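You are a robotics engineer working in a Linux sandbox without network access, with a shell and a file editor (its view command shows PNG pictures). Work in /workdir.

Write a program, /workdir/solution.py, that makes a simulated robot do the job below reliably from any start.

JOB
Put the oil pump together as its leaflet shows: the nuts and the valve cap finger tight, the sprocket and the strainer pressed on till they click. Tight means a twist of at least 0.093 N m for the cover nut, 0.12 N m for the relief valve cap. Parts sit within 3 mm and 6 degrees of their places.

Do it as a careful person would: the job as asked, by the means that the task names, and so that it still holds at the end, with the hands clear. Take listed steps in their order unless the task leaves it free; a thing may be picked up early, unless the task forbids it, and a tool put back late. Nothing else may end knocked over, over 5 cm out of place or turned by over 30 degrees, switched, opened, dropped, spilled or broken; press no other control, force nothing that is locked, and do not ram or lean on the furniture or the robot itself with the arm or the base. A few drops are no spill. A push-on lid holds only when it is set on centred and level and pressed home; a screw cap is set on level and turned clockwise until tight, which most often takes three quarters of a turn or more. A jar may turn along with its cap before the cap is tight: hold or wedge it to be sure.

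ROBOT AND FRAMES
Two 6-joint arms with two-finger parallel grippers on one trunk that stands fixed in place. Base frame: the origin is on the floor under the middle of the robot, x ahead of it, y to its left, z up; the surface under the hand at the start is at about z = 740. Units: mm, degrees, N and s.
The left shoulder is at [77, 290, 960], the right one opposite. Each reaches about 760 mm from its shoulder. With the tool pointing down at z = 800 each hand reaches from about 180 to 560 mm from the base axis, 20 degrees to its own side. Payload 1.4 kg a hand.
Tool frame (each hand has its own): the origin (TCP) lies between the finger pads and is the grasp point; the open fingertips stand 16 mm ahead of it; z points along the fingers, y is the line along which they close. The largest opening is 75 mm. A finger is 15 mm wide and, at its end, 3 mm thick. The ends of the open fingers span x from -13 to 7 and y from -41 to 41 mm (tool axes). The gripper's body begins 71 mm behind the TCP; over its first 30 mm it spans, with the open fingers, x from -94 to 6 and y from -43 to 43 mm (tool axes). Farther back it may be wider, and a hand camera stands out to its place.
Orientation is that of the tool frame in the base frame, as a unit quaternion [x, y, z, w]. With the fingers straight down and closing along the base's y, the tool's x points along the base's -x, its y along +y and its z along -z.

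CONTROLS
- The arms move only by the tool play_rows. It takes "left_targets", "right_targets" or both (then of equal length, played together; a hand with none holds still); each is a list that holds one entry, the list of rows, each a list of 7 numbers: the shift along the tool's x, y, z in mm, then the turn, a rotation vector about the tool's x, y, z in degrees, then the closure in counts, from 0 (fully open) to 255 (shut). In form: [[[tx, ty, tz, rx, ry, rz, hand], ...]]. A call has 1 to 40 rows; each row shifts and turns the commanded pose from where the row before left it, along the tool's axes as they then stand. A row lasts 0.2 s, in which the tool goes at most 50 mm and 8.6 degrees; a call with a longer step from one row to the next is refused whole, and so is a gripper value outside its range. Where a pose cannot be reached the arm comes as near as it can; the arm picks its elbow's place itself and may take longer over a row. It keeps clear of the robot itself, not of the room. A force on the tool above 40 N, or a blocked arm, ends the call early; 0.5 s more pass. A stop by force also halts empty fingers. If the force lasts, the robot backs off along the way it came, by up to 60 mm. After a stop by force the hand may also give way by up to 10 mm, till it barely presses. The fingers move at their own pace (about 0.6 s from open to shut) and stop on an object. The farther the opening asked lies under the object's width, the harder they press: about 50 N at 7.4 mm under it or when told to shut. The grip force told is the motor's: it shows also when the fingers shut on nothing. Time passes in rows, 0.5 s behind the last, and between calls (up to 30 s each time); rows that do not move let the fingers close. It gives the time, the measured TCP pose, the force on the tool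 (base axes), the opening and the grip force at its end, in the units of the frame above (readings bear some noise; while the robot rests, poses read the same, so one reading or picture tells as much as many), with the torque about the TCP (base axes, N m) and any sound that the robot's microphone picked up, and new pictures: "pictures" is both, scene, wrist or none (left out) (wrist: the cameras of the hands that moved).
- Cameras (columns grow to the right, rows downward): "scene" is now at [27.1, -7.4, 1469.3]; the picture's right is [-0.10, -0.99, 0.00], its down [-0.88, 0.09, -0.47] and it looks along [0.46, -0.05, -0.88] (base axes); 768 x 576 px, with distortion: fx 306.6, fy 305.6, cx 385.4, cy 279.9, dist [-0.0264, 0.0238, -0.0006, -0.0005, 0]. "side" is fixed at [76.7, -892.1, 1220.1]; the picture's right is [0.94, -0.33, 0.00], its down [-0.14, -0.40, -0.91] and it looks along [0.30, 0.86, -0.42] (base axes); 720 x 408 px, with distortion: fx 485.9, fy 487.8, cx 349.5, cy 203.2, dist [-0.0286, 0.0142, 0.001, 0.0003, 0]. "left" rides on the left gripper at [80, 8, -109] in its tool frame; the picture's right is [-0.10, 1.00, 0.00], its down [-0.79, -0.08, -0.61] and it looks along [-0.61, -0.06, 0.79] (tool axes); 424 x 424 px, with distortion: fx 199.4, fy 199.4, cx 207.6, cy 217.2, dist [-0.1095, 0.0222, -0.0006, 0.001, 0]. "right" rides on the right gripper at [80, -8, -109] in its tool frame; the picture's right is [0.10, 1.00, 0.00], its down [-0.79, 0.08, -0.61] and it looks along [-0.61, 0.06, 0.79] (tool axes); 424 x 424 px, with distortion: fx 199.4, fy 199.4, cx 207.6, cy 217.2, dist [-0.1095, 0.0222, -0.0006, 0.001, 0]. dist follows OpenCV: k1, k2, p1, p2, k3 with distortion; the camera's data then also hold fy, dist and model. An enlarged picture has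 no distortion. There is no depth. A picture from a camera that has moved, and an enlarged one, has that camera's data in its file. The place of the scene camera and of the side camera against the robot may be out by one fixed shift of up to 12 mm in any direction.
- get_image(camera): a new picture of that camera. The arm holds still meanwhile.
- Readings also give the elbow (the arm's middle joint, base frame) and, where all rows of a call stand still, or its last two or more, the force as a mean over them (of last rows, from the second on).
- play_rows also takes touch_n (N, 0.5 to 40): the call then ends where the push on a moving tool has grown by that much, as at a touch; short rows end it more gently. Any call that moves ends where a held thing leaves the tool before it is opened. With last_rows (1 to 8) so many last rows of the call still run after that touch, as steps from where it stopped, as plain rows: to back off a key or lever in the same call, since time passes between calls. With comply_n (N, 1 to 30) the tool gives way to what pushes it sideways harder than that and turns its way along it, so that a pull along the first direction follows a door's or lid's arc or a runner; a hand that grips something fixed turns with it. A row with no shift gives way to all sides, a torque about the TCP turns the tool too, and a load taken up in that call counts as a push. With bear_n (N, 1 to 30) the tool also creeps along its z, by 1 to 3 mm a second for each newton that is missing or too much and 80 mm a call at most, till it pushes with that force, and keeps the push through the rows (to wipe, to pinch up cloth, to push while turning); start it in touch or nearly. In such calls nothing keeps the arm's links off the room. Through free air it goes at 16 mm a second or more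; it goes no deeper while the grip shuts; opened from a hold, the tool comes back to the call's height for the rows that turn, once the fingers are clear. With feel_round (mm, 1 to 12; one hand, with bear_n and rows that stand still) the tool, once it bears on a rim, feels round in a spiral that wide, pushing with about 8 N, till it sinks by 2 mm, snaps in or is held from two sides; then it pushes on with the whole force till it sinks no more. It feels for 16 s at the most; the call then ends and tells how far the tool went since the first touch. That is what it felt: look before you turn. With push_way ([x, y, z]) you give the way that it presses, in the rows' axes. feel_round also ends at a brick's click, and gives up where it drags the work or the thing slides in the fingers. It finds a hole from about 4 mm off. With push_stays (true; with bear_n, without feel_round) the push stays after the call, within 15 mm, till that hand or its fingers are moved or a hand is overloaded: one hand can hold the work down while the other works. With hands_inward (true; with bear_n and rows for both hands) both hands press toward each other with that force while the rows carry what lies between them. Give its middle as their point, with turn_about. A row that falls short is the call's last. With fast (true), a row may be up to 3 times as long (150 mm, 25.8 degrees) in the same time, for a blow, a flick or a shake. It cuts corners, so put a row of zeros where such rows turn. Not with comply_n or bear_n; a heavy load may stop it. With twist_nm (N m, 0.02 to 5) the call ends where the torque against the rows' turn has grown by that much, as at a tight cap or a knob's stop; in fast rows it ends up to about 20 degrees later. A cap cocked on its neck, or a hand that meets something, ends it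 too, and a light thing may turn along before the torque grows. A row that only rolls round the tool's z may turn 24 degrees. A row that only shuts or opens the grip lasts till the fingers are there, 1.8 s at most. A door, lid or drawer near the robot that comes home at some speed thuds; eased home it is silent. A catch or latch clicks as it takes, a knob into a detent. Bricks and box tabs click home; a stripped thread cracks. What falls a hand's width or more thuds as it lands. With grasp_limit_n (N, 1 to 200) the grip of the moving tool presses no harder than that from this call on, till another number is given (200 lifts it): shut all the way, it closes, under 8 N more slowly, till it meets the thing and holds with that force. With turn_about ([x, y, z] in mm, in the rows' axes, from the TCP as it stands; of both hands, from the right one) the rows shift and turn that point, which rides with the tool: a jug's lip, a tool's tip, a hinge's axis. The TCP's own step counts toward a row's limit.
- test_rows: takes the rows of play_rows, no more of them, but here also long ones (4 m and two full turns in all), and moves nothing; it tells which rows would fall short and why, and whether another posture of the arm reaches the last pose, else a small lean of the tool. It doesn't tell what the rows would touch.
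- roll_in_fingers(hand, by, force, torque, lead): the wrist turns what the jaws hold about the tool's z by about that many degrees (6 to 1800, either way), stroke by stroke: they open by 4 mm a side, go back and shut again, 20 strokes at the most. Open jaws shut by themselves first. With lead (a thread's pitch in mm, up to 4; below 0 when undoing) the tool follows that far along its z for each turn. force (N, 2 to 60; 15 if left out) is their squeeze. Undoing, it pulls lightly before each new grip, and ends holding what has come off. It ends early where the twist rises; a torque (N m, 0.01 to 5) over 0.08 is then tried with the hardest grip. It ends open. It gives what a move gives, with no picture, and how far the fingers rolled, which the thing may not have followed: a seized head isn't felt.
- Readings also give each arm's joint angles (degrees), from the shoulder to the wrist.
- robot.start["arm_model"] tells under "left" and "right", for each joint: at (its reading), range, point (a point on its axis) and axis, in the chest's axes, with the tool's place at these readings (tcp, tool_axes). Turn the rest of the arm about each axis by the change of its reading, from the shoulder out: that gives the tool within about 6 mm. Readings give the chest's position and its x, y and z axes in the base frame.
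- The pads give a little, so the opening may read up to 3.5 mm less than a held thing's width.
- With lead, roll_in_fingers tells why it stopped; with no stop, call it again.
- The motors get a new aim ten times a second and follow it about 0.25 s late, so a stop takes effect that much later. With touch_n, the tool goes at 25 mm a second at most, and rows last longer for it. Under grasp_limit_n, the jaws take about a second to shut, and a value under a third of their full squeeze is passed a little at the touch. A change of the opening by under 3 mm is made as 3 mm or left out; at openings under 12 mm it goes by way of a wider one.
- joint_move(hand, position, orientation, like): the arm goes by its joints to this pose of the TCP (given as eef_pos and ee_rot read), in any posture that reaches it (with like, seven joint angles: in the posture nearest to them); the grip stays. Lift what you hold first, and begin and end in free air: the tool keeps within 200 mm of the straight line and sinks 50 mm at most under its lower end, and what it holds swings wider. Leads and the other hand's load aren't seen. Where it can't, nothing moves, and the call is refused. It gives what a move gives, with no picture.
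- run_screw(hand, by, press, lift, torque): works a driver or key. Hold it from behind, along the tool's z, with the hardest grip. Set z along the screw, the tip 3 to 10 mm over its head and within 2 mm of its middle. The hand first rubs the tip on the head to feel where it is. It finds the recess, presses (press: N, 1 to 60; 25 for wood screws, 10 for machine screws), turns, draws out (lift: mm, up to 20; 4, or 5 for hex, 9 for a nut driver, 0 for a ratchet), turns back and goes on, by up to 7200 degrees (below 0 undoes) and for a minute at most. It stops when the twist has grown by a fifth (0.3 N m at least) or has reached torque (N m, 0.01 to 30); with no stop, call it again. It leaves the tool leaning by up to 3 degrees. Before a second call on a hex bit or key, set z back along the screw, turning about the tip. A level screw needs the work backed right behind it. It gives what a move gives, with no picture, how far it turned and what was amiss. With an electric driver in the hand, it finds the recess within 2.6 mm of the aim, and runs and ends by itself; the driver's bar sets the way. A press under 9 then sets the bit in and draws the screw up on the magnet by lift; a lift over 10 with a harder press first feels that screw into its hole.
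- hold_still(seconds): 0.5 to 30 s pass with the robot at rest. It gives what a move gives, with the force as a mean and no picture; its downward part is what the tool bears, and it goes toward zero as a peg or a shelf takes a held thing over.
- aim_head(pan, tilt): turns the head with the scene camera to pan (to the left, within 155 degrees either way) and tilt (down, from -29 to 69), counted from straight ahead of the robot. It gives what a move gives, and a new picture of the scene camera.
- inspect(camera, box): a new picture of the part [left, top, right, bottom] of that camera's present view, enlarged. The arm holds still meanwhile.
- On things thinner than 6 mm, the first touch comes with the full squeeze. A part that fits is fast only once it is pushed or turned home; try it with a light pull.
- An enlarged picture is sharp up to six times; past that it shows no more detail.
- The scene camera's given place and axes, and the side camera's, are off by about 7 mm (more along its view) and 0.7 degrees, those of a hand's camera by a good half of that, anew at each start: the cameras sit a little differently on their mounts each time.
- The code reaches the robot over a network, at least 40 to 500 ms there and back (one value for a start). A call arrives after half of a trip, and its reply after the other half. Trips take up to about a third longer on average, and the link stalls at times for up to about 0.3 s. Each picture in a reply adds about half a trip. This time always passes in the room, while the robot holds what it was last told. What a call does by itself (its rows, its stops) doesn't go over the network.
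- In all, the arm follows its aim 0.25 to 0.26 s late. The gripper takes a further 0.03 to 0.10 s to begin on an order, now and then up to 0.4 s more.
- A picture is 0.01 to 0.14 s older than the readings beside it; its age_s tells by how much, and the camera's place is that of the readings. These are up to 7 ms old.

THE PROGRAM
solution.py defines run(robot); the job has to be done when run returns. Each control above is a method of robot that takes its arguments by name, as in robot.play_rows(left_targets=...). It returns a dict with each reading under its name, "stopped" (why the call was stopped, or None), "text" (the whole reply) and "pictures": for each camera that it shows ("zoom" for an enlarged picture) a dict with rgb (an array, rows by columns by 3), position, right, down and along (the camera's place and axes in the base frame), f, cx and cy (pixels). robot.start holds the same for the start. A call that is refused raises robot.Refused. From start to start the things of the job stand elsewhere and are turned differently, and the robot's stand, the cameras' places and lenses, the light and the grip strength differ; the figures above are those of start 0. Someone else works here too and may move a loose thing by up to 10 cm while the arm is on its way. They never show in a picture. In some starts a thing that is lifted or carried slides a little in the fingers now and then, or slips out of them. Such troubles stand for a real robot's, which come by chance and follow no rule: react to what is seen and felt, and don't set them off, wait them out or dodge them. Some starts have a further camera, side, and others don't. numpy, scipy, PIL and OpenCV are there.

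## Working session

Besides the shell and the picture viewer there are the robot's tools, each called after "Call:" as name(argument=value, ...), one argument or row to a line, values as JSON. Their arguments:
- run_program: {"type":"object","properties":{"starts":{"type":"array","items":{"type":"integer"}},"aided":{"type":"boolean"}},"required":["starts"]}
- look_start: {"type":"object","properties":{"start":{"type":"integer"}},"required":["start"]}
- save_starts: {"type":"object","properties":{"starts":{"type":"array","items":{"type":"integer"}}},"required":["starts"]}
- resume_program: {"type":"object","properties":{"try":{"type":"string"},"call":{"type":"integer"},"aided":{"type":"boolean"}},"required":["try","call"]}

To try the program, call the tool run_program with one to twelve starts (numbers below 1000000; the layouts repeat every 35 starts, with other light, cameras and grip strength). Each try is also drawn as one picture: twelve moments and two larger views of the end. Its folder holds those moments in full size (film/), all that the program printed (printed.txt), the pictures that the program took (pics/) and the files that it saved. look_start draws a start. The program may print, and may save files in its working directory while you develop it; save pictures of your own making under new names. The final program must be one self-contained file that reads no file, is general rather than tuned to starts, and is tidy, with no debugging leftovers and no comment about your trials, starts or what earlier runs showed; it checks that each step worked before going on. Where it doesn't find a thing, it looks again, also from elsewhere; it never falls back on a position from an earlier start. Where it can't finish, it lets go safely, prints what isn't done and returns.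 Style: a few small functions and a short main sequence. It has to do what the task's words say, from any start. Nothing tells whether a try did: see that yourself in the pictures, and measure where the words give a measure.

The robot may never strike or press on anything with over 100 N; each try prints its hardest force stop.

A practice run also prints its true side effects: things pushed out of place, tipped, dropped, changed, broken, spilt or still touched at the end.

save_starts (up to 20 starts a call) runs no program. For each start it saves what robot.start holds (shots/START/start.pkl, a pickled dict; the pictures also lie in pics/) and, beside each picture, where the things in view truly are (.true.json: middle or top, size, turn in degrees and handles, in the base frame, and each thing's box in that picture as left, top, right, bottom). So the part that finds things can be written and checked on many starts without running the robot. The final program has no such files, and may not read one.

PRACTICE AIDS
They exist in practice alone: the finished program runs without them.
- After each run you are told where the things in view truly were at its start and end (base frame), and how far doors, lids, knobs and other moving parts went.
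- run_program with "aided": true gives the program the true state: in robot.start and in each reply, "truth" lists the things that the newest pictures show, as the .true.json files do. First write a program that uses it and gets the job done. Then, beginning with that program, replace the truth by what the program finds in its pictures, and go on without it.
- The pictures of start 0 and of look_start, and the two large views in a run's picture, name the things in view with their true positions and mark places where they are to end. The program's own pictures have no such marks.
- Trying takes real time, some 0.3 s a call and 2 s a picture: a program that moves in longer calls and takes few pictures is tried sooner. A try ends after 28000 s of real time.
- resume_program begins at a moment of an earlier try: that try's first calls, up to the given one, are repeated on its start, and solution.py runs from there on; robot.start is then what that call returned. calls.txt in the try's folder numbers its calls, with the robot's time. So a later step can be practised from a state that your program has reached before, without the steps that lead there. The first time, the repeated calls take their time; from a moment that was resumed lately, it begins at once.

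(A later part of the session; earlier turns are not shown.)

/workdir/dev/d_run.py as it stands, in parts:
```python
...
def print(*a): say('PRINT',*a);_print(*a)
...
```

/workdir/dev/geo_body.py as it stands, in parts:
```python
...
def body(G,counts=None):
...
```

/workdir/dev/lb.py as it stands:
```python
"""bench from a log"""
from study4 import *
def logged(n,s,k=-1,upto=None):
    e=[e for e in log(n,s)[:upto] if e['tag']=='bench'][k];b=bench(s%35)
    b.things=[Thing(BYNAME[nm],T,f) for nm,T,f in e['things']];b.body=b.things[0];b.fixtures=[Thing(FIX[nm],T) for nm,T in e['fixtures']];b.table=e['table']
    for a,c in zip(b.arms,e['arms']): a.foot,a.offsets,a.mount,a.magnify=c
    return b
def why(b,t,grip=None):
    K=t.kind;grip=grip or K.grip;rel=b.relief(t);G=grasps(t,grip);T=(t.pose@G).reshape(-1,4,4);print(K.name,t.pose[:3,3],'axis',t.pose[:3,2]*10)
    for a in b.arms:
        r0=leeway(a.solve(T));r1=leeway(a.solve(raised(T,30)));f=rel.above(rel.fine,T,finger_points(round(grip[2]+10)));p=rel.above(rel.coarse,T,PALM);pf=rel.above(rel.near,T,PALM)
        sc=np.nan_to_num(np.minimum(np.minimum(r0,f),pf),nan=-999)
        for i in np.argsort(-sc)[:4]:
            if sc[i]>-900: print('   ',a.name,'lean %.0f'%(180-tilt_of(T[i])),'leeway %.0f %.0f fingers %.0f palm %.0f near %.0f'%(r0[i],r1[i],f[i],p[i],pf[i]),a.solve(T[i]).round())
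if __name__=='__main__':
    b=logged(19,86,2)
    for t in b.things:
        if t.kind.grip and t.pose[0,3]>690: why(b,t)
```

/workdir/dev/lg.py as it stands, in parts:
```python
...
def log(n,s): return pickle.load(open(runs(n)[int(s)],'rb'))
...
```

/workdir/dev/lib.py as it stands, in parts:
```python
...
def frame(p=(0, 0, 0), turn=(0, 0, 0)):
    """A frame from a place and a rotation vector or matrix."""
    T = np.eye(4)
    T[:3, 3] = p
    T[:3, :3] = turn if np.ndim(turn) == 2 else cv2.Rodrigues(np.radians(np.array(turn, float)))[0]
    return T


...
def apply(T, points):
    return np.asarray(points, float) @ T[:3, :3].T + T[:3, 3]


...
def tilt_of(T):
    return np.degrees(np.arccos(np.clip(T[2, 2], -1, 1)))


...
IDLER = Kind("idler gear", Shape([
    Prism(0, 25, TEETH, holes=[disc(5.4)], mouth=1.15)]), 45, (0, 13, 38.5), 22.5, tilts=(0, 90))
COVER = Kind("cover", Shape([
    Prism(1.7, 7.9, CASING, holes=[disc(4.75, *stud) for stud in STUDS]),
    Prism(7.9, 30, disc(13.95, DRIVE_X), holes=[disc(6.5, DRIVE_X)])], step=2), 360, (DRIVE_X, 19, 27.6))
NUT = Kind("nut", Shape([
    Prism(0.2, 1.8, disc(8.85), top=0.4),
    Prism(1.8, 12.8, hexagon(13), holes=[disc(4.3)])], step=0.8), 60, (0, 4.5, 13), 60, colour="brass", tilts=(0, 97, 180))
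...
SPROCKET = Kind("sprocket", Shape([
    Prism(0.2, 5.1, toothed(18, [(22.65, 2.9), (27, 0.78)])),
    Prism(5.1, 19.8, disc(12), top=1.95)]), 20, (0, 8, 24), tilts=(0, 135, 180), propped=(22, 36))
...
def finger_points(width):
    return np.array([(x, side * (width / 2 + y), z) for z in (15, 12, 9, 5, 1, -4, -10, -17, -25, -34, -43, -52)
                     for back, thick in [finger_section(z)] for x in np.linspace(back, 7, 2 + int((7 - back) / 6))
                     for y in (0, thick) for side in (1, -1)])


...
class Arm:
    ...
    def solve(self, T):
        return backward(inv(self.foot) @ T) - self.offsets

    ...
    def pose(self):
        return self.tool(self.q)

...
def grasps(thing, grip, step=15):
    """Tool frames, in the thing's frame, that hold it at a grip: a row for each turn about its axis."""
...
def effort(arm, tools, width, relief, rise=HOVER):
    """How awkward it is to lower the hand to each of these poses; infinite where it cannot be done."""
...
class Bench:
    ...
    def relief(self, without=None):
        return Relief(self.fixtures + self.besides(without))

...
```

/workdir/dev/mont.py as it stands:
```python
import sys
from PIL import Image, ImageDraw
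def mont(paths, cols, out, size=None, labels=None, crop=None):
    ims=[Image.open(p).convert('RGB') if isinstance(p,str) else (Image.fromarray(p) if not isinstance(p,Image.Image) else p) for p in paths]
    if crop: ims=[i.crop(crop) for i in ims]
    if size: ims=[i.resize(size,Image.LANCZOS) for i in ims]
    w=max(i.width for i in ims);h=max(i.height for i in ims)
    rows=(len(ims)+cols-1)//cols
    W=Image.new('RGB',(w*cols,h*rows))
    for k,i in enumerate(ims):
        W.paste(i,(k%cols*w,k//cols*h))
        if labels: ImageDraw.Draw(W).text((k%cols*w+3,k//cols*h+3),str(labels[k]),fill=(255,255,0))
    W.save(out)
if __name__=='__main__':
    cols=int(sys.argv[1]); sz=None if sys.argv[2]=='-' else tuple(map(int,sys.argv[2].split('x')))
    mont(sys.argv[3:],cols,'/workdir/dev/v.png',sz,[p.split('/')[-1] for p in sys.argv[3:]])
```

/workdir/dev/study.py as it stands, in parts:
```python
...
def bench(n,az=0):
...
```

Call:
run_program(
  starts=[191,226,296,261,401,436],
  aided=true,
)

```text
start 191: the program ran to its end; ended at 369 s after 127 calls; force stops 0; side effects: none; picture: runs/030_start191/film.png
truly, at the start (base frame, mm): oil pump body middle [514.0, -159.0, 776.0], turned -4.0 degrees; drive gear middle [521.0, -19.0, 782.0], turned -15.0 degrees; idler gear middle [723.0, 96.0, 753.0], turned 5.0 degrees; pump cover middle [475.0, 242.0, 755.0], turned -31.0 degrees; relief plunger middle [508.0, -482.0, 751.0], turned 165.0 degrees; relief spring middle [704.0, -167.0, 754.0], turned -102.0 degrees; cover nut middle [639.0, -61.0, 746.0], turned -9.0 degrees; cover nut middle [732.0, -287.0, 746.0], turned -127.0 degrees; cover nut middle [492.0, -304.0, 746.0], turned 171.0 degrees; drive sprocket middle [429.0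, 25.0, 750.0], turned 2.0 degrees; relief valve cap middle [570.0, -356.0, 749.0], turned -45.0 degrees; pickup strainer middle [408.0, -343.0, 757.0], turned -126.0 degrees; brake pad box right front ear middle [26.0, -667.0, 741.0], turned to -0.0 degrees (shut 90.0, open 0.0); brake pad box inner wall middle [74.0, -780.0, 741.0], turned to 0.0 degrees (shut 90.0, open 0.0); brake pad box wall top middle [49.0, -780.0, 741.0], turned to -0.0 degrees (shut 90.0, open 0.0); valve board middle [627.0, -370.0, 752.0], turned -90.0 degrees
truly, at the end (base frame, mm): oil pump body middle [514.0, -159.0, 776.0], turned -4.0 degrees; drive gear middle [521.0, -19.0, 782.0], turned -15.0 degrees; idler gear middle [721.0, 96.0, 753.0], turned 4.0 degrees; pump cover middle [475.0, 242.0, 755.0], turned -31.0 degrees; relief plunger middle [508.0, -482.0, 751.0], turned 165.0 degrees; relief spring middle [704.0, -167.0, 754.0], turned -102.0 degrees; cover nut middle [639.0, -61.0, 746.0], turned -9.0 degrees; cover nut middle [732.0, -287.0, 746.0], turned -127.0 degrees; cover nut middle [492.0, -304.0, 746.0], turned 171.0 degrees; drive sprocket middle [429.0, 25.0, 750.0], turned 2.0 degrees; relief valve cap middle [570.0, -356.0, 749.0], turned -45.0 degrees; pickup strainer middle [408.0, -343.0, 757.0], turned -126.0 degrees; gear board middle [614.0, 203.0, 749.0], turned -102.0 degrees; oil pump leaflet middle [887.0, -12.0, 873.0], turned -97.0 degrees; brake pad box right front ear middle [26.0, -667.0, 741.0], turned to -0.0 degrees (shut 90.0, open 0.0)
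truly, parts that move: brake pad box right front ear turns from 90 (shut) to 0 (open) degrees: -0 at the start, -0 to -0 on the way, -0 at the end; brake pad box inner wall turns from 90 (shut) to 0 (open) degrees: 0 at the start, 0 to 0 on the way, 0 at the end; brake pad box wall top turns from 90 (shut) to 0 (open) degrees: -0 at the start, -0 to -0 on the way, -0 at the end; brake pad box right side turns from 90 (shut) to 0 (open) degrees: 0 at the start, 0 to 0 on the way, 0 at the end
start [(array([723.,  96., 753.]), 0)]
dragged F [10] expected [666.8  88.7 752.4] true [(array([720.,  96., 753.]), 0)]
the idler gear is not where it was
dragged F [10] expected [664.2  88.2 752. ] true [(array([721.,  96., 753.]), 0)]
the idler gear is not where it was
MB 233 cpu 89 calls 76 looks 26

start 226: the program ran to its end; ended at 314 s after 126 calls; force stops 0; side effects: none; picture: runs/030_start226/film.png
truly, at the start (base frame, mm): oil pump body middle [514.0, -159.0, 776.0], turned -4.0 degrees; drive gear middle [521.0, -19.0, 782.0], turned -15.0 degrees; idler gear middle [723.0, 96.0, 753.0], turned 5.0 degrees; pump cover middle [475.0, 242.0, 755.0], turned -31.0 degrees; relief plunger middle [508.0, -482.0, 751.0], turned 165.0 degrees; relief spring middle [704.0, -167.0, 754.0], turned -102.0 degrees; cover nut middle [639.0, -61.0, 746.0], turned -9.0 degrees; cover nut middle [732.0, -287.0, 746.0], turned -127.0 degrees; cover nut middle [492.0, -304.0, 746.0], turned 171.0 degrees; drive sprocket middle [429.0, 25.0, 750.0], turned 2.0 degrees; relief valve cap middle [570.0, -356.0, 749.0], turned -45.0 degrees; pickup strainer middle [408.0, -343.0, 757.0], turned -126.0 degrees; brake pad box right front ear middle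 [26.0, -667.0, 741.0], turned to -0.0 degrees (shut 90.0, open 0.0); brake pad box inner wall middle [74.0, -780.0, 741.0], turned to 0.0 degrees (shut 90.0, open 0.0); brake pad box wall top middle [49.0, -780.0, 741.0], turned to -0.0 degrees (shut 90.0, open 0.0); valve board middle [627.0, -370.0, 752.0], turned -90.0 degrees
truly, at the end (base frame, mm): oil pump body middle [514.0, -159.0, 776.0], turned -4.0 degrees; drive gear middle [521.0, -19.0, 782.0], turned -15.0 degrees; idler gear middle [696.0, 89.0, 753.0], turned 5.0 degrees; pump cover middle [475.0, 242.0, 755.0], turned -31.0 degrees; relief plunger middle [508.0, -482.0, 751.0], turned 165.0 degrees; relief spring middle [704.0, -167.0, 754.0], turned -102.0 degrees; cover nut middle [639.0, -61.0, 746.0], turned -9.0 degrees; cover nut middle [732.0, -287.0, 746.0], turned -127.0 degrees; cover nut middle [492.0, -304.0, 746.0], turned 171.0 degrees; drive sprocket middle [429.0, 25.0, 750.0], turned 2.0 degrees; relief valve cap middle [570.0, -356.0, 749.0], turned -45.0 degrees; pickup strainer middle [408.0, -343.0, 757.0], turned -126.0 degrees; gear board middle [625.0, 210.0, 749.0], turned -96.0 degrees; oil pump leaflet middle [887.0, -12.0, 873.0], turned -97.0 degrees; brake pad box right front ear middle [26.0, -667.0, 741.0], turned to -0.0 degrees (shut 90.0, open 0.0)
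truly, parts that move: brake pad box right front ear turns from 90 (shut) to 0 (open) degrees: -0 at the start, -0 to -0 on the way, -0 at the end; brake pad box inner wall turns from 90 (shut) to 0 (open) degrees: 0 at the start, 0 to 0 on the way, 0 at the end; brake pad box wall top turns from 90 (shut) to 0 (open) degrees: -0 at the start, -0 to -0 on the way, -0 at the end; brake pad box right side turns from 90 (shut) to 0 (open) degrees: 0 at the start, 0 to 0 on the way, 0 at the end; brake pad box right back ear turns from 90 (shut) to 0 (open) degrees: 0 at the start, 0 to 0 on the way, 0 at the end
start [(array([723.,  96., 753.]), 0)]
dragged F [4] expected [656.8  71.2 754. ] true [(array([713.,  96., 753.]), 0)]
the idler gear is not where it was
dragged F [4] expected [653.9  54.4 753.3] true [(array([696.,  89., 753.]), 0)]
the idler gear is not where it was
MB 242 cpu 88 calls 75 looks 26

start 296: the program ran to its end; ended at 349 s after 129 calls; force stops 0; side effects: none; picture: runs/030_start296/film.png
truly, at the start (base frame, mm): oil pump body middle [514.0, -159.0, 776.0], turned -4.0 degrees; drive gear middle [521.0, -19.0, 782.0], turned -15.0 degrees; idler gear middle [723.0, 96.0, 753.0], turned 5.0 degrees; pump cover middle [475.0, 242.0, 755.0], turned -31.0 degrees; relief plunger middle [508.0, -482.0, 751.0], turned 165.0 degrees; relief spring middle [704.0, -167.0, 754.0], turned -102.0 degrees; cover nut middle [639.0, -61.0, 746.0], turned -9.0 degrees; cover nut middle [732.0, -287.0, 746.0], turned -127.0 degrees; cover nut middle [492.0, -304.0, 746.0], turned 171.0 degrees; drive sprocket middle [429.0, 25.0, 750.0], turned 2.0 degrees; relief valve cap middle [570.0, -356.0, 749.0], turned -45.0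 degrees; pickup strainer middle [408.0, -343.0, 757.0], turned -126.0 degrees; brake pad box right front ear middle [26.0, -667.0, 741.0], turned to -0.0 degrees (shut 90.0, open 0.0); gear board middle [637.0, 210.0, 749.0], turned -90.0 degrees; brake pad box inner wall middle [74.0, -780.0, 741.0], turned to 0.0 degrees (shut 90.0, open 0.0); brake pad box wall top middle [49.0, -780.0, 741.0], turned to -0.0 degrees (shut 90.0, open 0.0)
truly, at the end (base frame, mm): oil pump body middle [514.0, -159.0, 776.0], turned -4.0 degrees; drive gear middle [521.0, -19.0, 782.0], turned -15.0 degrees; idler gear middle [720.0, 96.0, 753.0], turned 4.0 degrees; pump cover middle [475.0, 242.0, 755.0], turned -31.0 degrees; relief plunger middle [508.0, -482.0, 751.0], turned 165.0 degrees; relief spring middle [704.0, -167.0, 754.0], turned -102.0 degrees; cover nut middle [639.0, -61.0, 746.0], turned -9.0 degrees; cover nut middle [732.0, -287.0, 746.0], turned -127.0 degrees; cover nut middle [492.0, -304.0, 746.0], turned 171.0 degrees; drive sprocket middle [429.0, 25.0, 750.0], turned 2.0 degrees; relief valve cap middle [570.0, -356.0, 749.0], turned -45.0 degrees; pickup strainer middle [408.0, -343.0, 757.0], turned -126.0 degrees; gear board middle [604.0, 221.0, 749.0], turned -106.0 degrees; oil pump leaflet middle [887.0, -12.0, 873.0], turned -97.0 degrees; brake pad box right front ear middle [26.0, -667.0, 741.0], turned to -0.0 degrees (shut 90.0, open 0.0)
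truly, parts that move: brake pad box right front ear turns from 90 (shut) to 0 (open) degrees: -0 at the start, -0 to -0 on the way, -0 at the end; brake pad box inner wall turns from 90 (shut) to 0 (open) degrees: 0 at the start, 0 to 0 on the way, 0 at the end; brake pad box wall top turns from 90 (shut) to 0 (open) degrees: -0 at the start, -0 to -0 on the way, -0 at the end; brake pad box right side turns from 90 (shut) to 0 (open) degrees: 0 at the start, 0 to 0 on the way, 0 at the end
start [(array([723.,  96., 753.]), 0)]
dragged F [7] expected [653.8  92.9 755.4] true [(array([720.,  96., 753.]), 0)]
the idler gear is not where it was
dragged F [7] expected [652.  129.8 754.3] true [(array([720.,  96., 753.]), 0)]
the idler gear is not where it was
MB 233 cpu 78 calls 78 looks 26

start 261: the program ran to its end; ended at 290 s after 127 calls; force stops 0; side effects: none; picture: runs/030_start261/film.png
truly, at the start (base frame, mm): oil pump body middle [514.0, -159.0, 776.0], turned -4.0 degrees; drive gear middle [521.0, -19.0, 782.0], turned -15.0 degrees; idler gear middle [723.0, 96.0, 753.0], turned 5.0 degrees; pump cover middle [475.0, 242.0, 755.0], turned -31.0 degrees; relief plunger middle [508.0, -482.0, 751.0], turned 165.0 degrees; relief spring middle [704.0, -167.0, 754.0], turned -102.0 degrees; cover nut middle [639.0, -61.0, 746.0], turned -9.0 degrees; cover nut middle [732.0, -287.0, 746.0], turned -127.0 degrees; cover nut middle [492.0, -304.0, 746.0], turned 171.0 degrees; drive sprocket middle [429.0, 25.0, 750.0], turned 2.0 degrees; relief valve cap middle [570.0, -356.0, 749.0], turned -45.0 degrees; pickup strainer middle [408.0, -343.0, 757.0], turned -126.0 degrees; brake pad box right front ear middle [26.0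, -667.0, 741.0], turned to -0.0 degrees (shut 90.0, open 0.0); gear board middle [637.0, 210.0, 749.0], turned -90.0 degrees; brake pad box inner wall middle [74.0, -780.0, 741.0], turned to 0.0 degrees (shut 90.0, open 0.0); brake pad box wall top middle [49.0, -780.0, 741.0], turned to -0.0 degrees (shut 90.0, open 0.0)
truly, at the end (base frame, mm): oil pump body middle [514.0, -159.0, 776.0], turned -4.0 degrees; drive gear middle [521.0, -19.0, 782.0], turned -15.0 degrees; idler gear middle [699.0, 88.0, 753.0], turned 4.0 degrees; pump cover middle [475.0, 242.0, 755.0], turned -31.0 degrees; relief plunger middle [508.0, -482.0, 751.0], turned 165.0 degrees; relief spring middle [704.0, -167.0, 754.0], turned -102.0 degrees; cover nut middle [639.0, -61.0, 746.0], turned -9.0 degrees; cover nut middle [732.0, -287.0, 746.0], turned -127.0 degrees; cover nut middle [492.0, -304.0, 746.0], turned 171.0 degrees; drive sprocket middle [429.0, 25.0, 750.0], turned 2.0 degrees; relief valve cap middle [570.0, -356.0, 749.0], turned -45.0 degrees; pickup strainer middle [408.0, -343.0, 757.0], turned -126.0 degrees; gear board middle [637.0, 210.0, 749.0], turned -90.0 degrees; oil pump leaflet middle [887.0, -12.0, 873.0], turned -97.0 degrees; brake pad box right front ear middle [26.0, -667.0, 741.0], turned to -0.0 degrees (shut 90.0, open 0.0)
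truly, parts that move: brake pad box right front ear turns from 90 (shut) to 0 (open) degrees: -0 at the start, -0 to -0 on the way, -0 at the end; brake pad box inner wall turns from 90 (shut) to 0 (open) degrees: 0 at the start, 0 to 0 on the way, 0 at the end; brake pad box wall top turns from 90 (shut) to 0 (open) degrees: -0 at the start, -0 to -0 on the way, -0 at the end; brake pad box right side turns from 90 (shut) to 0 (open) degrees: 0 at the start, 0 to 0 on the way, 0 at the end
start [(array([723.,  96., 753.]), 0)]
dragged F [4] expected [665.1  62.1 753.8] true [(array([716.,  94., 753.]), 0)]
the idler gear is not where it was
dragged F [4] expected [660.   61.2 753. ] true [(array([699.,  88., 753.]), 0)]
the idler gear is not where it was
MB 233 cpu 69 calls 76 looks 26

start 401: the program ran to its end; ended at 358 s after 126 calls; force stops 0; side effects: none; picture: runs/030_start401/film.png
truly, at the start (base frame, mm): oil pump body middle [514.0, -159.0, 776.0], turned -4.0 degrees; drive gear middle [521.0, -19.0, 782.0], turned -15.0 degrees; idler gear middle [723.0, 96.0, 753.0], turned 5.0 degrees; pump cover middle [475.0, 242.0, 755.0], turned -31.0 degrees; relief plunger middle [508.0, -482.0, 751.0], turned 165.0 degrees; relief spring middle [704.0, -167.0, 754.0], turned -102.0 degrees; cover nut middle [639.0, -61.0, 746.0], turned -9.0 degrees; cover nut middle [732.0, -287.0, 746.0], turned -127.0 degrees; cover nut middle [492.0, -304.0, 746.0], turned 171.0 degrees; drive sprocket middle [429.0, 25.0, 750.0], turned 2.0 degrees; relief valve cap middle [570.0, -356.0, 749.0], turned -45.0 degrees; pickup strainer middle [408.0, -343.0, 757.0], turned -126.0 degrees; brake pad box right front ear middle [26.0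, -667.0, 741.0], turned to -0.0 degrees (shut 90.0, open 0.0); gear board middle [637.0, 210.0, 749.0], turned -90.0 degrees; brake pad box inner wall middle [74.0, -780.0, 741.0], turned to 0.0 degrees (shut 90.0, open 0.0); valve board middle [627.0, -370.0, 752.0], turned -90.0 degrees
truly, at the end (base frame, mm): oil pump body middle [514.0, -159.0, 776.0], turned -4.0 degrees; drive gear middle [521.0, -19.0, 782.0], turned -15.0 degrees; idler gear middle [725.0, 95.0, 753.0], turned 5.0 degrees; pump cover middle [475.0, 242.0, 755.0], turned -31.0 degrees; relief plunger middle [508.0, -482.0, 751.0], turned 165.0 degrees; relief spring middle [704.0, -167.0, 754.0], turned -102.0 degrees; cover nut middle [639.0, -61.0, 746.0], turned -9.0 degrees; cover nut middle [732.0, -287.0, 746.0], turned -127.0 degrees; cover nut middle [492.0, -304.0, 746.0], turned 171.0 degrees; drive sprocket middle [429.0, 25.0, 750.0], turned 2.0 degrees; relief valve cap middle [570.0, -356.0, 749.0], turned -45.0 degrees; pickup strainer middle [408.0, -343.0, 757.0], turned -126.0 degrees; gear board middle [609.0, 221.0, 749.0], turned -103.0 degrees; oil pump leaflet middle [887.0, -12.0, 873.0], turned -97.0 degrees; brake pad box right front ear middle [26.0, -667.0, 741.0], turned to -0.0 degrees (shut 90.0, open 0.0)
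truly, parts that move: brake pad box right front ear turns from 90 (shut) to 0 (open) degrees: -0 at the start, -0 to -0 on the way, -0 at the end; brake pad box inner wall turns from 90 (shut) to 0 (open) degrees: 0 at the start, 0 to 0 on the way, 0 at the end; brake pad box right side turns from 90 (shut) to 0 (open) degrees: 0 at the start, 0 to 0 on the way, 0 at the end
start [(array([723.,  96., 753.]), 0)]
dragged F [10] expected [667.1  52.  751.9] true [(array([724.,  95., 753.]), 0)]
no way was found to bring the idler gear to its place
dragged F [10] expected [683.4 137.7 751.7] true [(array([725.,  95., 753.]), 0)]
the idler gear is not where it was
MB 234 cpu 94 calls 75 looks 26

start 436: the program ran to its end; ended at 380 s after 128 calls; force stops 0; side effects: none; picture: runs/030_start436/film.png
truly, at the start (base frame, mm): oil pump body middle [514.0, -159.0, 776.0], turned -4.0 degrees; drive gear middle [521.0, -19.0, 782.0], turned -15.0 degrees; idler gear middle [723.0, 96.0, 753.0], turned 5.0 degrees; pump cover middle [475.0, 242.0, 755.0], turned -31.0 degrees; relief plunger middle [508.0, -482.0, 751.0], turned 165.0 degrees; relief spring middle [704.0, -167.0, 754.0], turned -102.0 degrees; cover nut middle [639.0, -61.0, 746.0], turned -9.0 degrees; cover nut middle [732.0, -287.0, 746.0], turned -127.0 degrees; cover nut middle [492.0, -304.0, 746.0], turned 171.0 degrees; drive sprocket middle [429.0, 25.0, 750.0], turned 2.0 degrees; relief valve cap middle [570.0, -356.0, 749.0], turned -45.0 degrees; pickup strainer middle [408.0, -343.0, 757.0], turned -126.0 degrees; valve board middle [627.0, -370.0, 752.0], turned -90.0 degrees; gear board middle [637.0, 210.0, 749.0], turned -90.0 degrees
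truly, at the end (base frame, mm): oil pump body middle [514.0, -159.0, 776.0], turned -4.0 degrees; drive gear middle [521.0, -19.0, 782.0], turned -15.0 degrees; idler gear middle [719.0, 96.0, 753.0], turned 4.0 degrees; pump cover middle [475.0, 242.0, 755.0], turned -31.0 degrees; relief plunger middle [508.0, -482.0, 751.0], turned 165.0 degrees; relief spring middle [704.0, -167.0, 754.0], turned -102.0 degrees; cover nut middle [639.0, -61.0, 746.0], turned -9.0 degrees; cover nut middle [732.0, -287.0, 746.0], turned -127.0 degrees; cover nut middle [492.0, -304.0, 746.0], turned 171.0 degrees; drive sprocket middle [429.0, 25.0, 750.0], turned 2.0 degrees; relief valve cap middle [570.0, -356.0, 749.0], turned -45.0 degrees; pickup strainer middle [408.0, -343.0, 757.0], turned -126.0 degrees; gear board middle [615.0, 198.0, 749.0], turned -101.0 degrees; oil pump leaflet middle [887.0, -12.0, 873.0], turned -97.0 degrees; brake pad box right front ear middle [26.0, -667.0, 741.0], turned to -0.0 degrees (shut 90.0, open 0.0)
truly, parts that move: brake pad box right front ear turns from 90 (shut) to 0 (open) degrees: -0 at the start, -0 to -0 on the way, -0 at the end
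start [(array([723.,  96., 753.]), 0)]
dragged F [7] expected [645.8  47.  753.4] true [(array([721.,  96., 753.]), 0)]
the idler gear is not where it was
dragged F [7] expected [644.  50. 753.] true [(array([719.,  96., 753.]), 0)]
the idler gear is not where it was
MB 244 cpu 93 calls 77 looks 26
```

```bash
cd /workdir/dev; export OPENBLAS_NUM_THREADS=1; cat > t.py <<'E'
from lb import *
tips=finger_points(0)
for s in (226,191,296):
    L=log(30,s);print('==',s);G=None
    for i,e in enumerate(L):
        if e['tag']=='look' and e['by'][-1]=='spot': G=e['fits'][0][3];print('gear',G[:3,3],'%.2f'%e['fits'][0][2]);first=True
        if e['tag']=='move' and 'drag' in e['by'] and G is not None and 'hover' not in e['by'] and 'aim' in e:
            P=apply(e['pose'],tips);low=P[P[:,2].argmin()]
            print(i,e['by'][-3:-1],'tip-top',low-apply(G,(0,0,25)),'q',e['q'],'F',np.array(e['F']),*(('x',e['pose'][:3,0].round(2)*10,'z',e['pose'][:3,2]*10) if first else ()));first=False
        if e['tag']=='say' and 'recog' in e['text']: G=None
E
python3 t.py | cut -c1-200
```

```text
== 226
gear [725.1  86.5 741.5] 0.44
59 ['slide', 'play'] tip-top [ 4.4 -1.9 20.3] q [-14.6  75.5  52.5  -0.6  -8.3 -90.7] F [-1.8  0.3  0.4] x [-1.5 -9.9 -0.8] z [ 8.5 -0.8 -5.1]
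60 ['slide', 'play'] tip-top [ 3.9 -2.4 12.5] q [-14.7  76.4  52.6  -1.8  -8.5 -90.8] F [ 2.6 -1.  -0.3]
61 ['slide', 'play'] tip-top [ 3.5 -1.2  2.5] q [-14.6  77.7  52.2  -2.7  -8.5 -90.8] F [-1.1  0.6  0.6]
62 ['push', 'play'] tip-top [ 2.8 -0.4 -3.8] q [-14.6  78.6  51.   -1.4  -8.4 -90.6] F [-0.6  0.8  4. ]
63 ['push', 'play'] tip-top [-6.3 -0.1 -3.5] q [-14.9  75.7  58.3  -6.8  -8.9 -90.9] F [ 2.4 -0.1  3.2]
64 ['push', 'play'] tip-top [-19.2  -0.9  -3.2] q [-15.6  72.5  65.2 -10.3 -10.2 -91.8] F [1.2 1.  2.1]
65 ['push', 'play'] tip-top [-39.3  -4.7 -15. ] q [-16.5  70.2  71.2 -11.9 -10.6 -92.1] F [ 1.6 -0.6  2.9]
66 ['push', 'play'] tip-top [-52.   -5.9 -14.8] q [-17.1  67.8  76.5 -14.9 -11.4 -92.3] F [2.9 0.5 1.2]
67 ['push', 'play'] tip-top [-66.2  -7.8 -14.3] q [-18.   65.3  81.8 -17.4 -12.6 -92.7] F [ 1.5 -0.3  2.9]
69 ['slide', 'play'] tip-top [-65.8  -6.5  11.7] q [-17.8  61.3  82.9 -14.4 -12.6 -92.7] F [ 1.4  0.2 -0.2]
70 ['travel', 'play'] tip-top [-569.7  319.2  244.2] q [ 40.3 -22.3 112.2  86.1   0.3   0.4] F [-0.6  1.   0.7]
gear [716.   86.6 740.8] 0.45
99 ['slide', 'play'] tip-top [ 2.9 -2.7 20.6] q [-18.4  73.8  51.3   5.5   9.2  80.2] F [-1.7  0.2 -0.2] x [ 3.6  9.1 -2.1] z [ 7.1 -4.2 -5.6]
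100 ['slide', 'play'] tip-top [ 2.5 -1.6  8.5] q [-18.4  75.3  50.9   4.6   9.2  80.2] F [-2.   1.2  0.7]
101 ['slide', 'play'] tip-top [ 3.9 -1.8  2.2] q [-18.3  76.7  49.5   4.7   9.4  80.2] F [-1.5  0.8  1.1]
102 ['push', 'play'] tip-top [ 1.1 -0.6 -3.6] q [-18.3  76.8  50.1   4.7   9.3  80.3] F [-2.3 -0.6  4.6]
103 ['push', 'play'] tip-top [-5.7 -1.  -3.3] q [-18.9  74.4  56.2  -0.1   8.1  80.1] F [3.6 0.1 1.9]
104 ['push', 'play'] tip-top [-17.1  -4.1  -2.9] q [-19.7  71.8  61.7  -2.9   7.1  79.5] F [2.3 0.1 3.7]
105 ['push', 'play'] tip-top [-28.  -10.5  -3.1] q [-20.8  69.8  66.2  -5.8   6.   79.2] F [2.4 1.  2.8]
106 ['push', 'play'] tip-top [-54.5 -14.4 -28.1] q [-21.9  68.7  71.1  -5.4   6.   77.9] F [2.6 0.7 1. ]
107 ['push', 'play'] tip-top [-67.7 -19.3 -28.3] q [-23.2  66.7  75.5  -7.7   4.6  77.3] F [2.4 0.3 1.2]
109 ['slide', 'play'] tip-top [-67.2 -18.7  -2.1] q [-23.1  62.9  76.5  -5.1   4.4  77.3] F [ 1.5  0.8 -0.9]
110 ['travel', 'play'] tip-top [-556.6  320.1  246.7] q [ 39.9 -22.  111.6  85.8   0.3   0.2] F [0.2 0.5 1. ]
== 191
gear [728.  122.7 739.9] 0.51
59 ['slide', 'play'] tip-top [ 3.8 -1.9 22. ] q [-17.9  75.8  50.    4.    9.3  92.6] F [-1.5  0.2  0.3] x [ 4.7  8.8 -0.2] z [ 7.3 -4.  -5.5]
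60 ['slide', 'play'] tip-top [ 4.3 -1.2  8. ] q [-17.9  78.   48.5   3.6   9.2  92.4] F [-0.6  0.5  0.5]
61 ['slide', 'play'] tip-top [ 4.3 -1.1  6.9] q [-17.9  78.   49.3   2.2   9.4  92.5] F [-0.4  1.2  0. ]
62 ['push', 'play'] tip-top [ 8.7 -3.1  4.8] q [-18.   79.7  47.5   1.    9.1  92.8] F [ 4.3 -0.7 -0.9]
63 ['push', 'play'] tip-top [-6.3  0.   4.1] q [-18.4  75.2  56.4  -2.3   7.9  92.9] F [ 2.6 -1.  -1.4]
64 ['push', 'play'] tip-top [-28.5  -3.3 -12.6] q [-19.5  72.7  62.8  -3.    6.9  92. ] F [ 1.7 -0.6 -0.3]
65 ['push', 'play'] tip-top [-36.7  -1.7 -11.9] q [-20.   70.8  67.7  -6.7   5.3  91.4] F [ 1.2 -0.5 -0.3]
66 ['push', 'play'] tip-top [-50.9 -10.9 -11.6] q [-20.8  68.9  71.4  -8.5   3.2  90.5] F [-0.3  0.  -0.6]
67 ['push', 'play'] tip-top [-60.6 -11.8 -11.2] q [-21.6  67.2  75.5 -11.1   1.6  90. ] F [0.  0.9 0. ]
69 ['slide', 'play'] tip-top [-60.7 -11.3  14.6] q [-21.5  63.3  76.7  -8.4   1.6  90. ] F [ 0.6 -0.5  0.3]
70 ['travel', 'play'] tip-top [-572.   300.1  247.8] q [ 40.  -22.  111.8  86.    0.1   0.3] F [-0.2  0.9  0.5]
gear [725.5 122.2 739.5] 0.53
100 ['slide', 'play'] tip-top [ 2.3  0.3 17.1] q [-17.3  74.8  53.4   1.9  11.5  95.5] F [-1.3  0.3  0.7] x [ 5.1  8.6 -0. ] z [ 7.2 -4.3 -5.5]
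101 ['slide', 'play'] tip-top [ 3.8 -1.3  9.2] q [-17.4  76.7  51.3   2.4  11.6  95.5] F [-1.9  1.6  0.5]
102 ['slide', 'play'] tip-top [ 4.1 -1.1  4.9] q [-17.4  77.3  51.3   1.5  11.7  95.5] F [-0.6  0.3  0.7]
103 ['push', 'play'] tip-top [  1.8 -11.4   6.3] q [-17.4  78.1  50.2   0.9  11.3  95.4] F [ 4.9 -1.1 -1.8]
104 ['push', 'play'] tip-top [-13.6 -12.    5.3] q [-18.   73.9  58.9  -3.   10.5  95.4] F [ 1.8 -0.6 -0.9]
105 ['push', 'play'] tip-top [-31.2   1.6 -18.5] q [-18.7  72.1  64.7  -2.9   9.1  93.8] F [ 1.9 -1.8 -0.3]
106 ['push', 'play'] tip-top [-42.1  -6.  -17.4] q [-19.3  70.6  68.9  -6.7   6.8  93.5] F [ 1.4 -0.8 -0.3]
107 ['push', 'play'] tip-top [-52.8  -5.5 -17.4] q [-19.9  68.5  73.3  -8.8   5.6  92.8] F [ 1.6 -0.1 -2. ]
108 ['push', 'play'] tip-top [-60.9  -9.4 -13.8] q [-21.1  66.9  76.7 -11.5   3.3  92. ] F [ 2.3 -0.1 -2.2]
110 ['slide', 'play'] tip-top [-61.2  -8.5  12.7] q [-20.9  62.7  78.3  -9.    3.5  91.9] F [0.5 0.  0.2]
111 ['travel', 'play'] tip-top [-569.7  299.4  247.3] q [ 39.9 -22.  112.   86.1   0.2   0.3] F [ 0.1 -0.2 -0.5]
== 296
gear [721.7 110.  742.9] 0.50
59 ['slide', 'play'] tip-top [ 5.8 -2.4 20.2] q [-14.7  76.3  50.8   0.4  -8.9 -90.8] F [-1.6  0.   1. ] x [-1.2 -9.9 -0.9] z [ 8.6 -0.5 -5.1]
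60 ['slide', 'play'] tip-top [ 3.9 -2.2 12.8] q [-14.7  76.7  52.2  -1.8  -8.7 -90.8] F [-1.3 -0.6  0.3]
61 ['slide', 'play'] tip-top [ 3.2  1.  -0.5] q [-14.5  78.3  51.5  -2.   -8.8 -90.8] F [-7.7  1.3  2.3]
62 ['push', 'play'] tip-top [ 6.  -1.9  4.6] q [-14.6  78.5  50.9  -2.7  -8.6 -90.9] F [ 4.4 -1.8 -0.6]
63 ['push', 'play'] tip-top [-5.5 -0.6  5.1] q [-14.9  74.9  59.2  -8.   -9.3 -91.6] F [ 3.4 -1.2 -1.1]
64 ['push', 'play'] tip-top [-28.    2.3 -12.6] q [-15.4  72.   66.5  -8.8 -10.1 -91.5] F [ 2.  -0.6 -0.5]
65 ['push', 'play'] tip-top [-37.5   2.4 -10.4] q [-16.   69.6  71.9 -12.6 -11.7 -91.8] F [ 1.3  1.  -1.2]
66 ['push', 'play'] tip-top [-50.4   2.6 -10.5] q [-16.6  67.1  77.4 -15.4 -12.7 -92.2] F [ 1.4  0.1 -0.6]
67 ['push', 'play'] tip-top [-61.2   0.4  -8.4] q [-17.3  65.1  81.9 -18.3 -13.7 -93. ] F [ 1.   0.  -1.4]
69 ['slide', 'play'] tip-top [-61.6   1.2  18. ] q [-17.2  60.8  83.3 -15.3 -13.7 -93.2] F [ 0.4 -0.8 -0.5]
70 ['travel', 'play'] tip-top [-570.   300.3  248. ] q [ 40.2 -21.7 111.5  85.9   0.1   0.2] F [0.2 0.3 0.9]
gear [719.4 110.7 741.8] 0.57
102 ['slide', 'play'] tip-top [-2.2 -9.7 19.5] q [-17.3  74.9  52.7   2.7  11.8  96.6] F [-2.5  0.4  1.3] x [5.1 8.6 0. ] z [ 7.2 -4.3 -5.5]
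103 ['slide', 'play'] tip-top [ -1.5 -10.7  10.9] q [-17.4  76.4  51.6   2.2  11.8  96.6] F [-0.2  0.4 -0.2]
104 ['slide', 'play'] tip-top [ -1.4 -10.4   2.5] q [-17.4  77.6  51.    1.5  11.8  96.6] F [ 3.  -0.2 -0.3]
105 ['push', 'play'] tip-top [  0.8 -11.1   3.7] q [-17.4  78.2  49.8   1.9  11.7  96.6] F [ 3.8 -0.4 -2.1]
106 ['push', 'play'] tip-top [-13.6  -7.4   3.6] q [-17.5  73.7  59.9  -3.9  11.7  97. ] F [ 2.6 -0.9 -1.1]
107 ['push', 'play'] tip-top [-32.7   9.3 -19.4] q [-17.5  71.1  68.   -6.1  11.8  95.4] F [ 0.9  0.1 -0.1]
108 ['push', 'play'] tip-top [-46.6  12.6 -19.3] q [-17.5  68.1  74.8 -10.   12.   95.6] F [ 1.4  0.2 -0.9]
109 ['push', 'play'] tip-top [-59.9  16.2 -17.4] q [-17.5  65.2  81.  -13.5  12.2  95.7] F [ 0.9  0.  -0.8]
110 ['push', 'play'] tip-top [-73.   19.5 -16.5] q [-17.5  62.9  86.7 -17.3  12.5  95.8] F [ 0.7  0.3 -1. ]
112 ['slide', 'play'] tip-top [-73.5  19.3   8.1] q [-17.5  58.9  87.6 -13.9  12.3  95.8] F [ 0.3 -0.4  0. ]
113 ['travel', 'play'] tip-top [-568.3  296.8  247.9] q [ 39.8 -22.1 111.9  85.9   0.3   0.1] F [-0.9  1.  -0.1]
```

```bash
cd /workdir/dev; export OPENBLAS_NUM_THREADS=1; cat study4.py | head -30; cat > t.py <<'E'
from lb import *
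for l in range(35):
    b=bench(l)
    for t in b.things:
        if t.kind in (IDLER,COVER,NUT,SPROCKET) and tilt_of(t.pose)<5:
            d=min(norm((t.pose-a.foot)[:2,3]) for a in b.arms)
            if d>640:
                rel=b.relief(t);tools=t.pose@grasps(t,t.kind.grip).reshape(-1,4,4);best=0
                for a in b.arms:
                    ok=np.isfinite(effort(a,tools,t.kind.grip[2],rel))
                    if ok.any(): best=max(best,a.solve(tools)[ok,2].max())
                print(l,t.kind.name,round(d),'elbow',round(best))
b=bench(16);t=[t for t in b.things if t.kind is IDLER][0];P=t.pose.copy()
for k in range(0,80,8):
    t.pose=frame((-.9*k,-.43*k,0))@P;rel=b.relief(t);tools=t.pose@grasps(t,t.kind.grip).reshape(-1,4,4);a=b.arms[0];c=effort(a,tools,38.5,rel);ok=np.isfinite(c)
    print(k,round(norm((t.pose-a.foot)[:2,3])),ok.sum(),a.solve(tools)[ok,2].max() if ok.any() else 0,c.min(),180-tilt_of(tools[c.argmin()]))
E
python3 t.py
```

```text
from study import *
FIX={k.name:k for k in (PLATFORM.kind,CAR,LEAFLET)};BYNAME={k.name:k for k in KINDS.values()}
SEEN=pickle.load(open('/tmp/benches.pkl','rb'))
def seen(n):
    b=bench(n);b.things=[Thing(BYNAME[k],T) for k,T in SEEN[n][0]];b.body=b.things[0];b.fixtures=[Thing(FIX[k],T) for k,T in SEEN[n][1]];return b
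def go(b,label,only=None):
    b.table=np.float32(box(min(t.pose[0,3] for t in b.things)-60,900,-800,450))
    out=[]
    for place in leaflet():
        t=next((t for t in b.things if t.kind is place.kind and not t.fitted),None)
        if t is None: out.append('-');continue
        r='.'
        if only is None or only(t):
            goals=np.array([b.body.pose@place.at(place.release,yaw) for yaw in np.arange(0,360,place.period or 10)])
            rise=max(place.clear,DECK_Z)+20-place.release;t0=time.time();rel=b.relief(t)
            r=''
            try:
                for k in range(5):
                    x,f=plan(b,t,goals,place.period>0,rise,(0,-40,-80) if place.lead else (0,));tool=x.thing.pose@x.grasp
                    if f: r+=f"{x.cost:.0f}";break
                    r+=f"<{x.thing.kind.name[:4]}{tilt_of(x.thing.pose):.0f}>{tilt_of(x.goal):.0f} g{x.grip[1]} r{np.degrees(np.arcsin(abs(tool[2,1]))):.0f} {x.cost:.0f}>";x.thing.pose=x.goal
            except Trouble:
                c=min(effort(a,t.pose@grasps(t,t.kind.grip),t.kind.grip[2],rel).min() for a in b.arms);c0=min(effort(a,t.pose@grasps(t,t.kind.grip),t.kind.grip[2],Relief([])).min() for a in b.arms)
                r+=f"NO[{t.kind.name} take {c:.0f} free {c0:.0f} at {t.pose[:2,3].round()} tilt {tilt_of(t.pose):.0f}]"
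            if time.time()-t0>8: r+=f"({time.time()-t0:.0f}s)"
        t.pose=b.body.pose@place.at(place.home);t.fitted=True;place.part=t
        if place.lead and only is None:
            try: r+=f"/{station(b,place,(60,120,180))[2]}"
            except Trouble: r+='/NO'
        out.append(r)
16 idler gear 694 elbow 39
16 nut 672 elbow 55
0 694 1 39.15620528222805 44.04000082205564 52.0
8 688 2 44.51457717263635 17.07685100475918 52.0
16 682 2 49.04611911023321 9.182739189639943 52.0
24 676 3 53.03666377311133 8.533327439677125 52.0
32 671 3 56.63619621043573 8.37690657800395 52.0
40 665 6 59.934960813433136 6.777528985101813 46.0
48 659 5 62.9921959470654 5.581545250993248 46.0
56 654 3 60.8348185897032 6.146181367193295 46.0
64 648 9 68.53612977060413 5.238085700481541 46.0
72 643 10 71.0756663166013 4.738574030260531 42.0
```

```bash
cd /workdir/dev; export OPENBLAS_NUM_THREADS=1; python3 lg.py t 29 191 424 466 | cut -c1-200; cat > t.py <<'E'
from lb import *
L=log(29,191);b=logged(29,191,-1,430);a=b.arms[0];t=[t for t in b.things if t.kind is IDLER][0];rel=b.relief(t)
e=[e for e in L[455:462] if e['tag']=='move'][-1];T=inv(b.body.pose)@e['pose'];print(T.round(2)*np.array([10,10,10,1]))
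for w in (38,48):
    P=apply(e['pose'],finger_points(w));i,j=(P[:,:2]-rel.CORNER+.5).astype(int).T;h=P[:,2]-rel.fine[j,i];k=h.argmin();print(w,h[k],finger_points(w)[k],apply(inv(b.body.pose),P[k]))
E
python3 t.py
```

```text
425 plan idler gear left final=True grip 13 tilt 0>0 cost 32.5 lean 52>52 q [-19.  79.  40.  16.  -2.  -4.] [-45.  70.  47.  18. -11. -11.] 0.1s
426 l fetch/take/open_to [622.9 120.7 804.7] F [ 2.  -0.2 -0.5] Mz 0.02 w 49.0  
427 l hover/move/travel [689.2 102.4 793.9] F [ 4.5 -2.5 -0.5] Mz 0.05 w 49.0  
428 l hover/move/travel [688.8 102.3 792.9] F [-2.1  0.2  0.4] Mz 0.0 w 49.0  
429 LOOK spot [('idler gear', 0.48, '[ 5.1  1.8  0.6  0.1 -0.6  0.4]')]
430 l approach/slide/slide [700.2 103.9 789.1] F [-2.3 -0.2  1.6] Mz 0.01 w 49.0  
431 l approach/slide/slide [698.2 104.4 785.7] err [ 2.3 -0.7  4. ] F [ 3.3 -1.2 -0.2] Mz 0.0 w 49.0  
432 l approach/slide/slide [694.  106.5 770.9] F [-3.7  2.1  0.5] Mz 0.02 w 49.0  
433 l approach/slide/slide [694.1 106.5 771. ] err [-1.8  1.3 -0.7] F [-4.2  1.9  0.3] Mz 0.05 w 49.0  
434 l approach/slide/slide [698.9 104.7 770.2] F [ 2.6 -1.1  0.7] Mz 0.01 w 49.0  
435 l approach/slide/slide [698.8 104.7 770. ] err [ 3.  -0.5  6.3] F [ 2.2 -1.3  0.3] Mz 0.03 w 49.0  
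436 l close_in/slide/slide [692.3 106.  750.2] F [-4.3  1.5  1.5] Mz -0.01 w 49.0  
437 l close_in/slide/slide [697.5 104.6 758.6] err [ 0.6 -0.5 -7.3] F [ 1.4 -0.5 -0.6] Mz 0.01 w 49.0  
438 l close_in/slide/slide [695.1 105.6 759.4] F [-2.3  0.6 -0.2] Mz 0.03 w 49.0  
439 l close_in/slide/slide [695.  105.6 759.2] err [-1.4  0.6 -2.8] F [-3.3  1.   0.1] Mz -0.03 w 49.0  
440 l close_in/slide/slide [695.9 104.6 762.6] F [ 2.  -0.5  0.1] Mz -0.01 w 49.0  
441 l close_in/slide/slide [695.8 104.6 762.5] err [ 0.3 -0.7  0.4] F [ 2.2  0.1 -0.2] Mz -0.01 w 49.0  
442 l take/clasp/open_to [695.4 105.6 762. ] F [ 4.  -0.9 -0.3] Mz -0.01 w 36.0  
443 l take/clasp/open_to [695.  105.2 761.5] F [0.7 0.  0.8] Mz -0.01 w 36.0  
444 l rise/slide/slide [686.6 107.6 773.7] F [ 1.5 -0.5 -1.6] Mz 0.01 w 36.0  
445 l rise/slide/slide [686.6 107.6 773.7] err [ -8.4   2.4 -17.8] F [ 1.5 -0.6 -1.8] Mz 0.03 w 36.0  
446 l rise/slide/slide [693.2 106.1 788.7] F [-0.3 -0.2 -1. ] Mz 0.0 w 36.0  
447 l rise/slide/slide [693.2 106.5 788.8] err [-1.8  1.2 -2.8] F [-0.2 -0.8 -1.5] Mz -0.03 w 36.0  
448 LOOK regard [('idler gear', 0.46, '[ 8.6 -2.7 -1.3  0.2  0.9  0.3]')]
449 l hover/move/travel [ 518.2 -125.1  838.7] F [-6.   7.5 -2.6] Mz -0.02 w 36.0  
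450 l approach/slide/slide [ 534.7 -143.   865.3] err [ 5.7 -6.5  9.2] F [-0.8 -1.3 -1.5] Mz -0.02 w 36.0  
451 l approach/slide/slide [ 530.4 -136.4  842.9] err [ 1.4  0.1 -0.7] F [-4.6  4.  -1.4] Mz 0.04 w 36.0  
452 l approach/slide/slide [ 527.7 -137.   835.1] err [-1.3 -0.5  3.9] F [ 1.3  0.1 -1.1] Mz -0.03 w 36.0  
453 LOOK regard [('idler gear', 0.63, '[ 7.  -4.4 -1.6  0.6  1.1 -1.5]')]
454 LOOK sight_body [('oil pump body', 0.46, '[-0.3 -1.5  1.3 -0.5 -0.2 -0.1]')]
455 l approach/slide/slide [ 524.1 -136.4  823.5] err [-0.6 -0.3 -3.6] F [ 0.8 -0.7 -0.9] Mz 0.0 w 36.0  
456 l approach/slide/slide [ 524.6 -136.   823.5] err [-0.1  0.   1.3] F [ 0.9 -1.2 -1.3] Mz -0.03 w 36.0  
457 LOOK regard [('idler gear', 0.64, '[ 4.1 -2.6 -0.6  0.1 -0.  -0. ]')]
458 LOOK sight_body [('oil pump body', 0.44, '[ 0.4 -0.9  1.3 -0.4 -0.5  0. ]')]
459 l approach/slide/slide [ 525.2 -135.6  820.9] err [ 0.5 -0.6  3.7] F [-0.6  0.  -1.2] Mz -0.03 w 36.0  
460 l feed/slide/slide [ 525.2 -135.6  820.9] err [ 0.5 -0.6  0.1] F [-1.2  0.6 -1. ] Mz 0.0 w 36.0  
461 l feed/slide/slide [ 525.1 -135.1  819.9] err [ 0.4 -0.2 -0.9] F [ 0.8 -0.8 -0.4] Mz -0.01 w 36.0  
462   fed [  0.3  -0.4 -19. ] over 0: at [17.1 -1.5 59.4] tilt 0.8 yaw -4 F [0.8, -0.8, -0.4] Mz -0.01 w 36.0 lag -9.0  
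463 l mount/put_in/insert/ease [ 522.1 -134.1  816.4] F [ 1.2 -1.8 -1.1] Mz 0.03 w 36.0  
464 l insert/slide/slide [ 521.1 -132.9  816.4] err [ -3.6   2.  -16.8] F [-0.7 -0.2 -2.2] Mz 0.02 w 36.0  
465 LOOK regard [('idler gear', 0.52, '[ 5.6 -3.8 -0.8 -0.  -0.  -0.4]')]
[[-5.4  4.4  7.2 -0.5]
 [ 2.5  9.  -3.6  7.5]
 [-8.  -0.1 -5.9 85.8]
 [ 0.   0.   0.   1. ]]
38 -16.755534391275773 [  7. -19.  -4.] [-15.4  -6.4  82.8]
48 19.991393111021125 [ 7. 27. 15.] [18.3 28.3 71. ]
```

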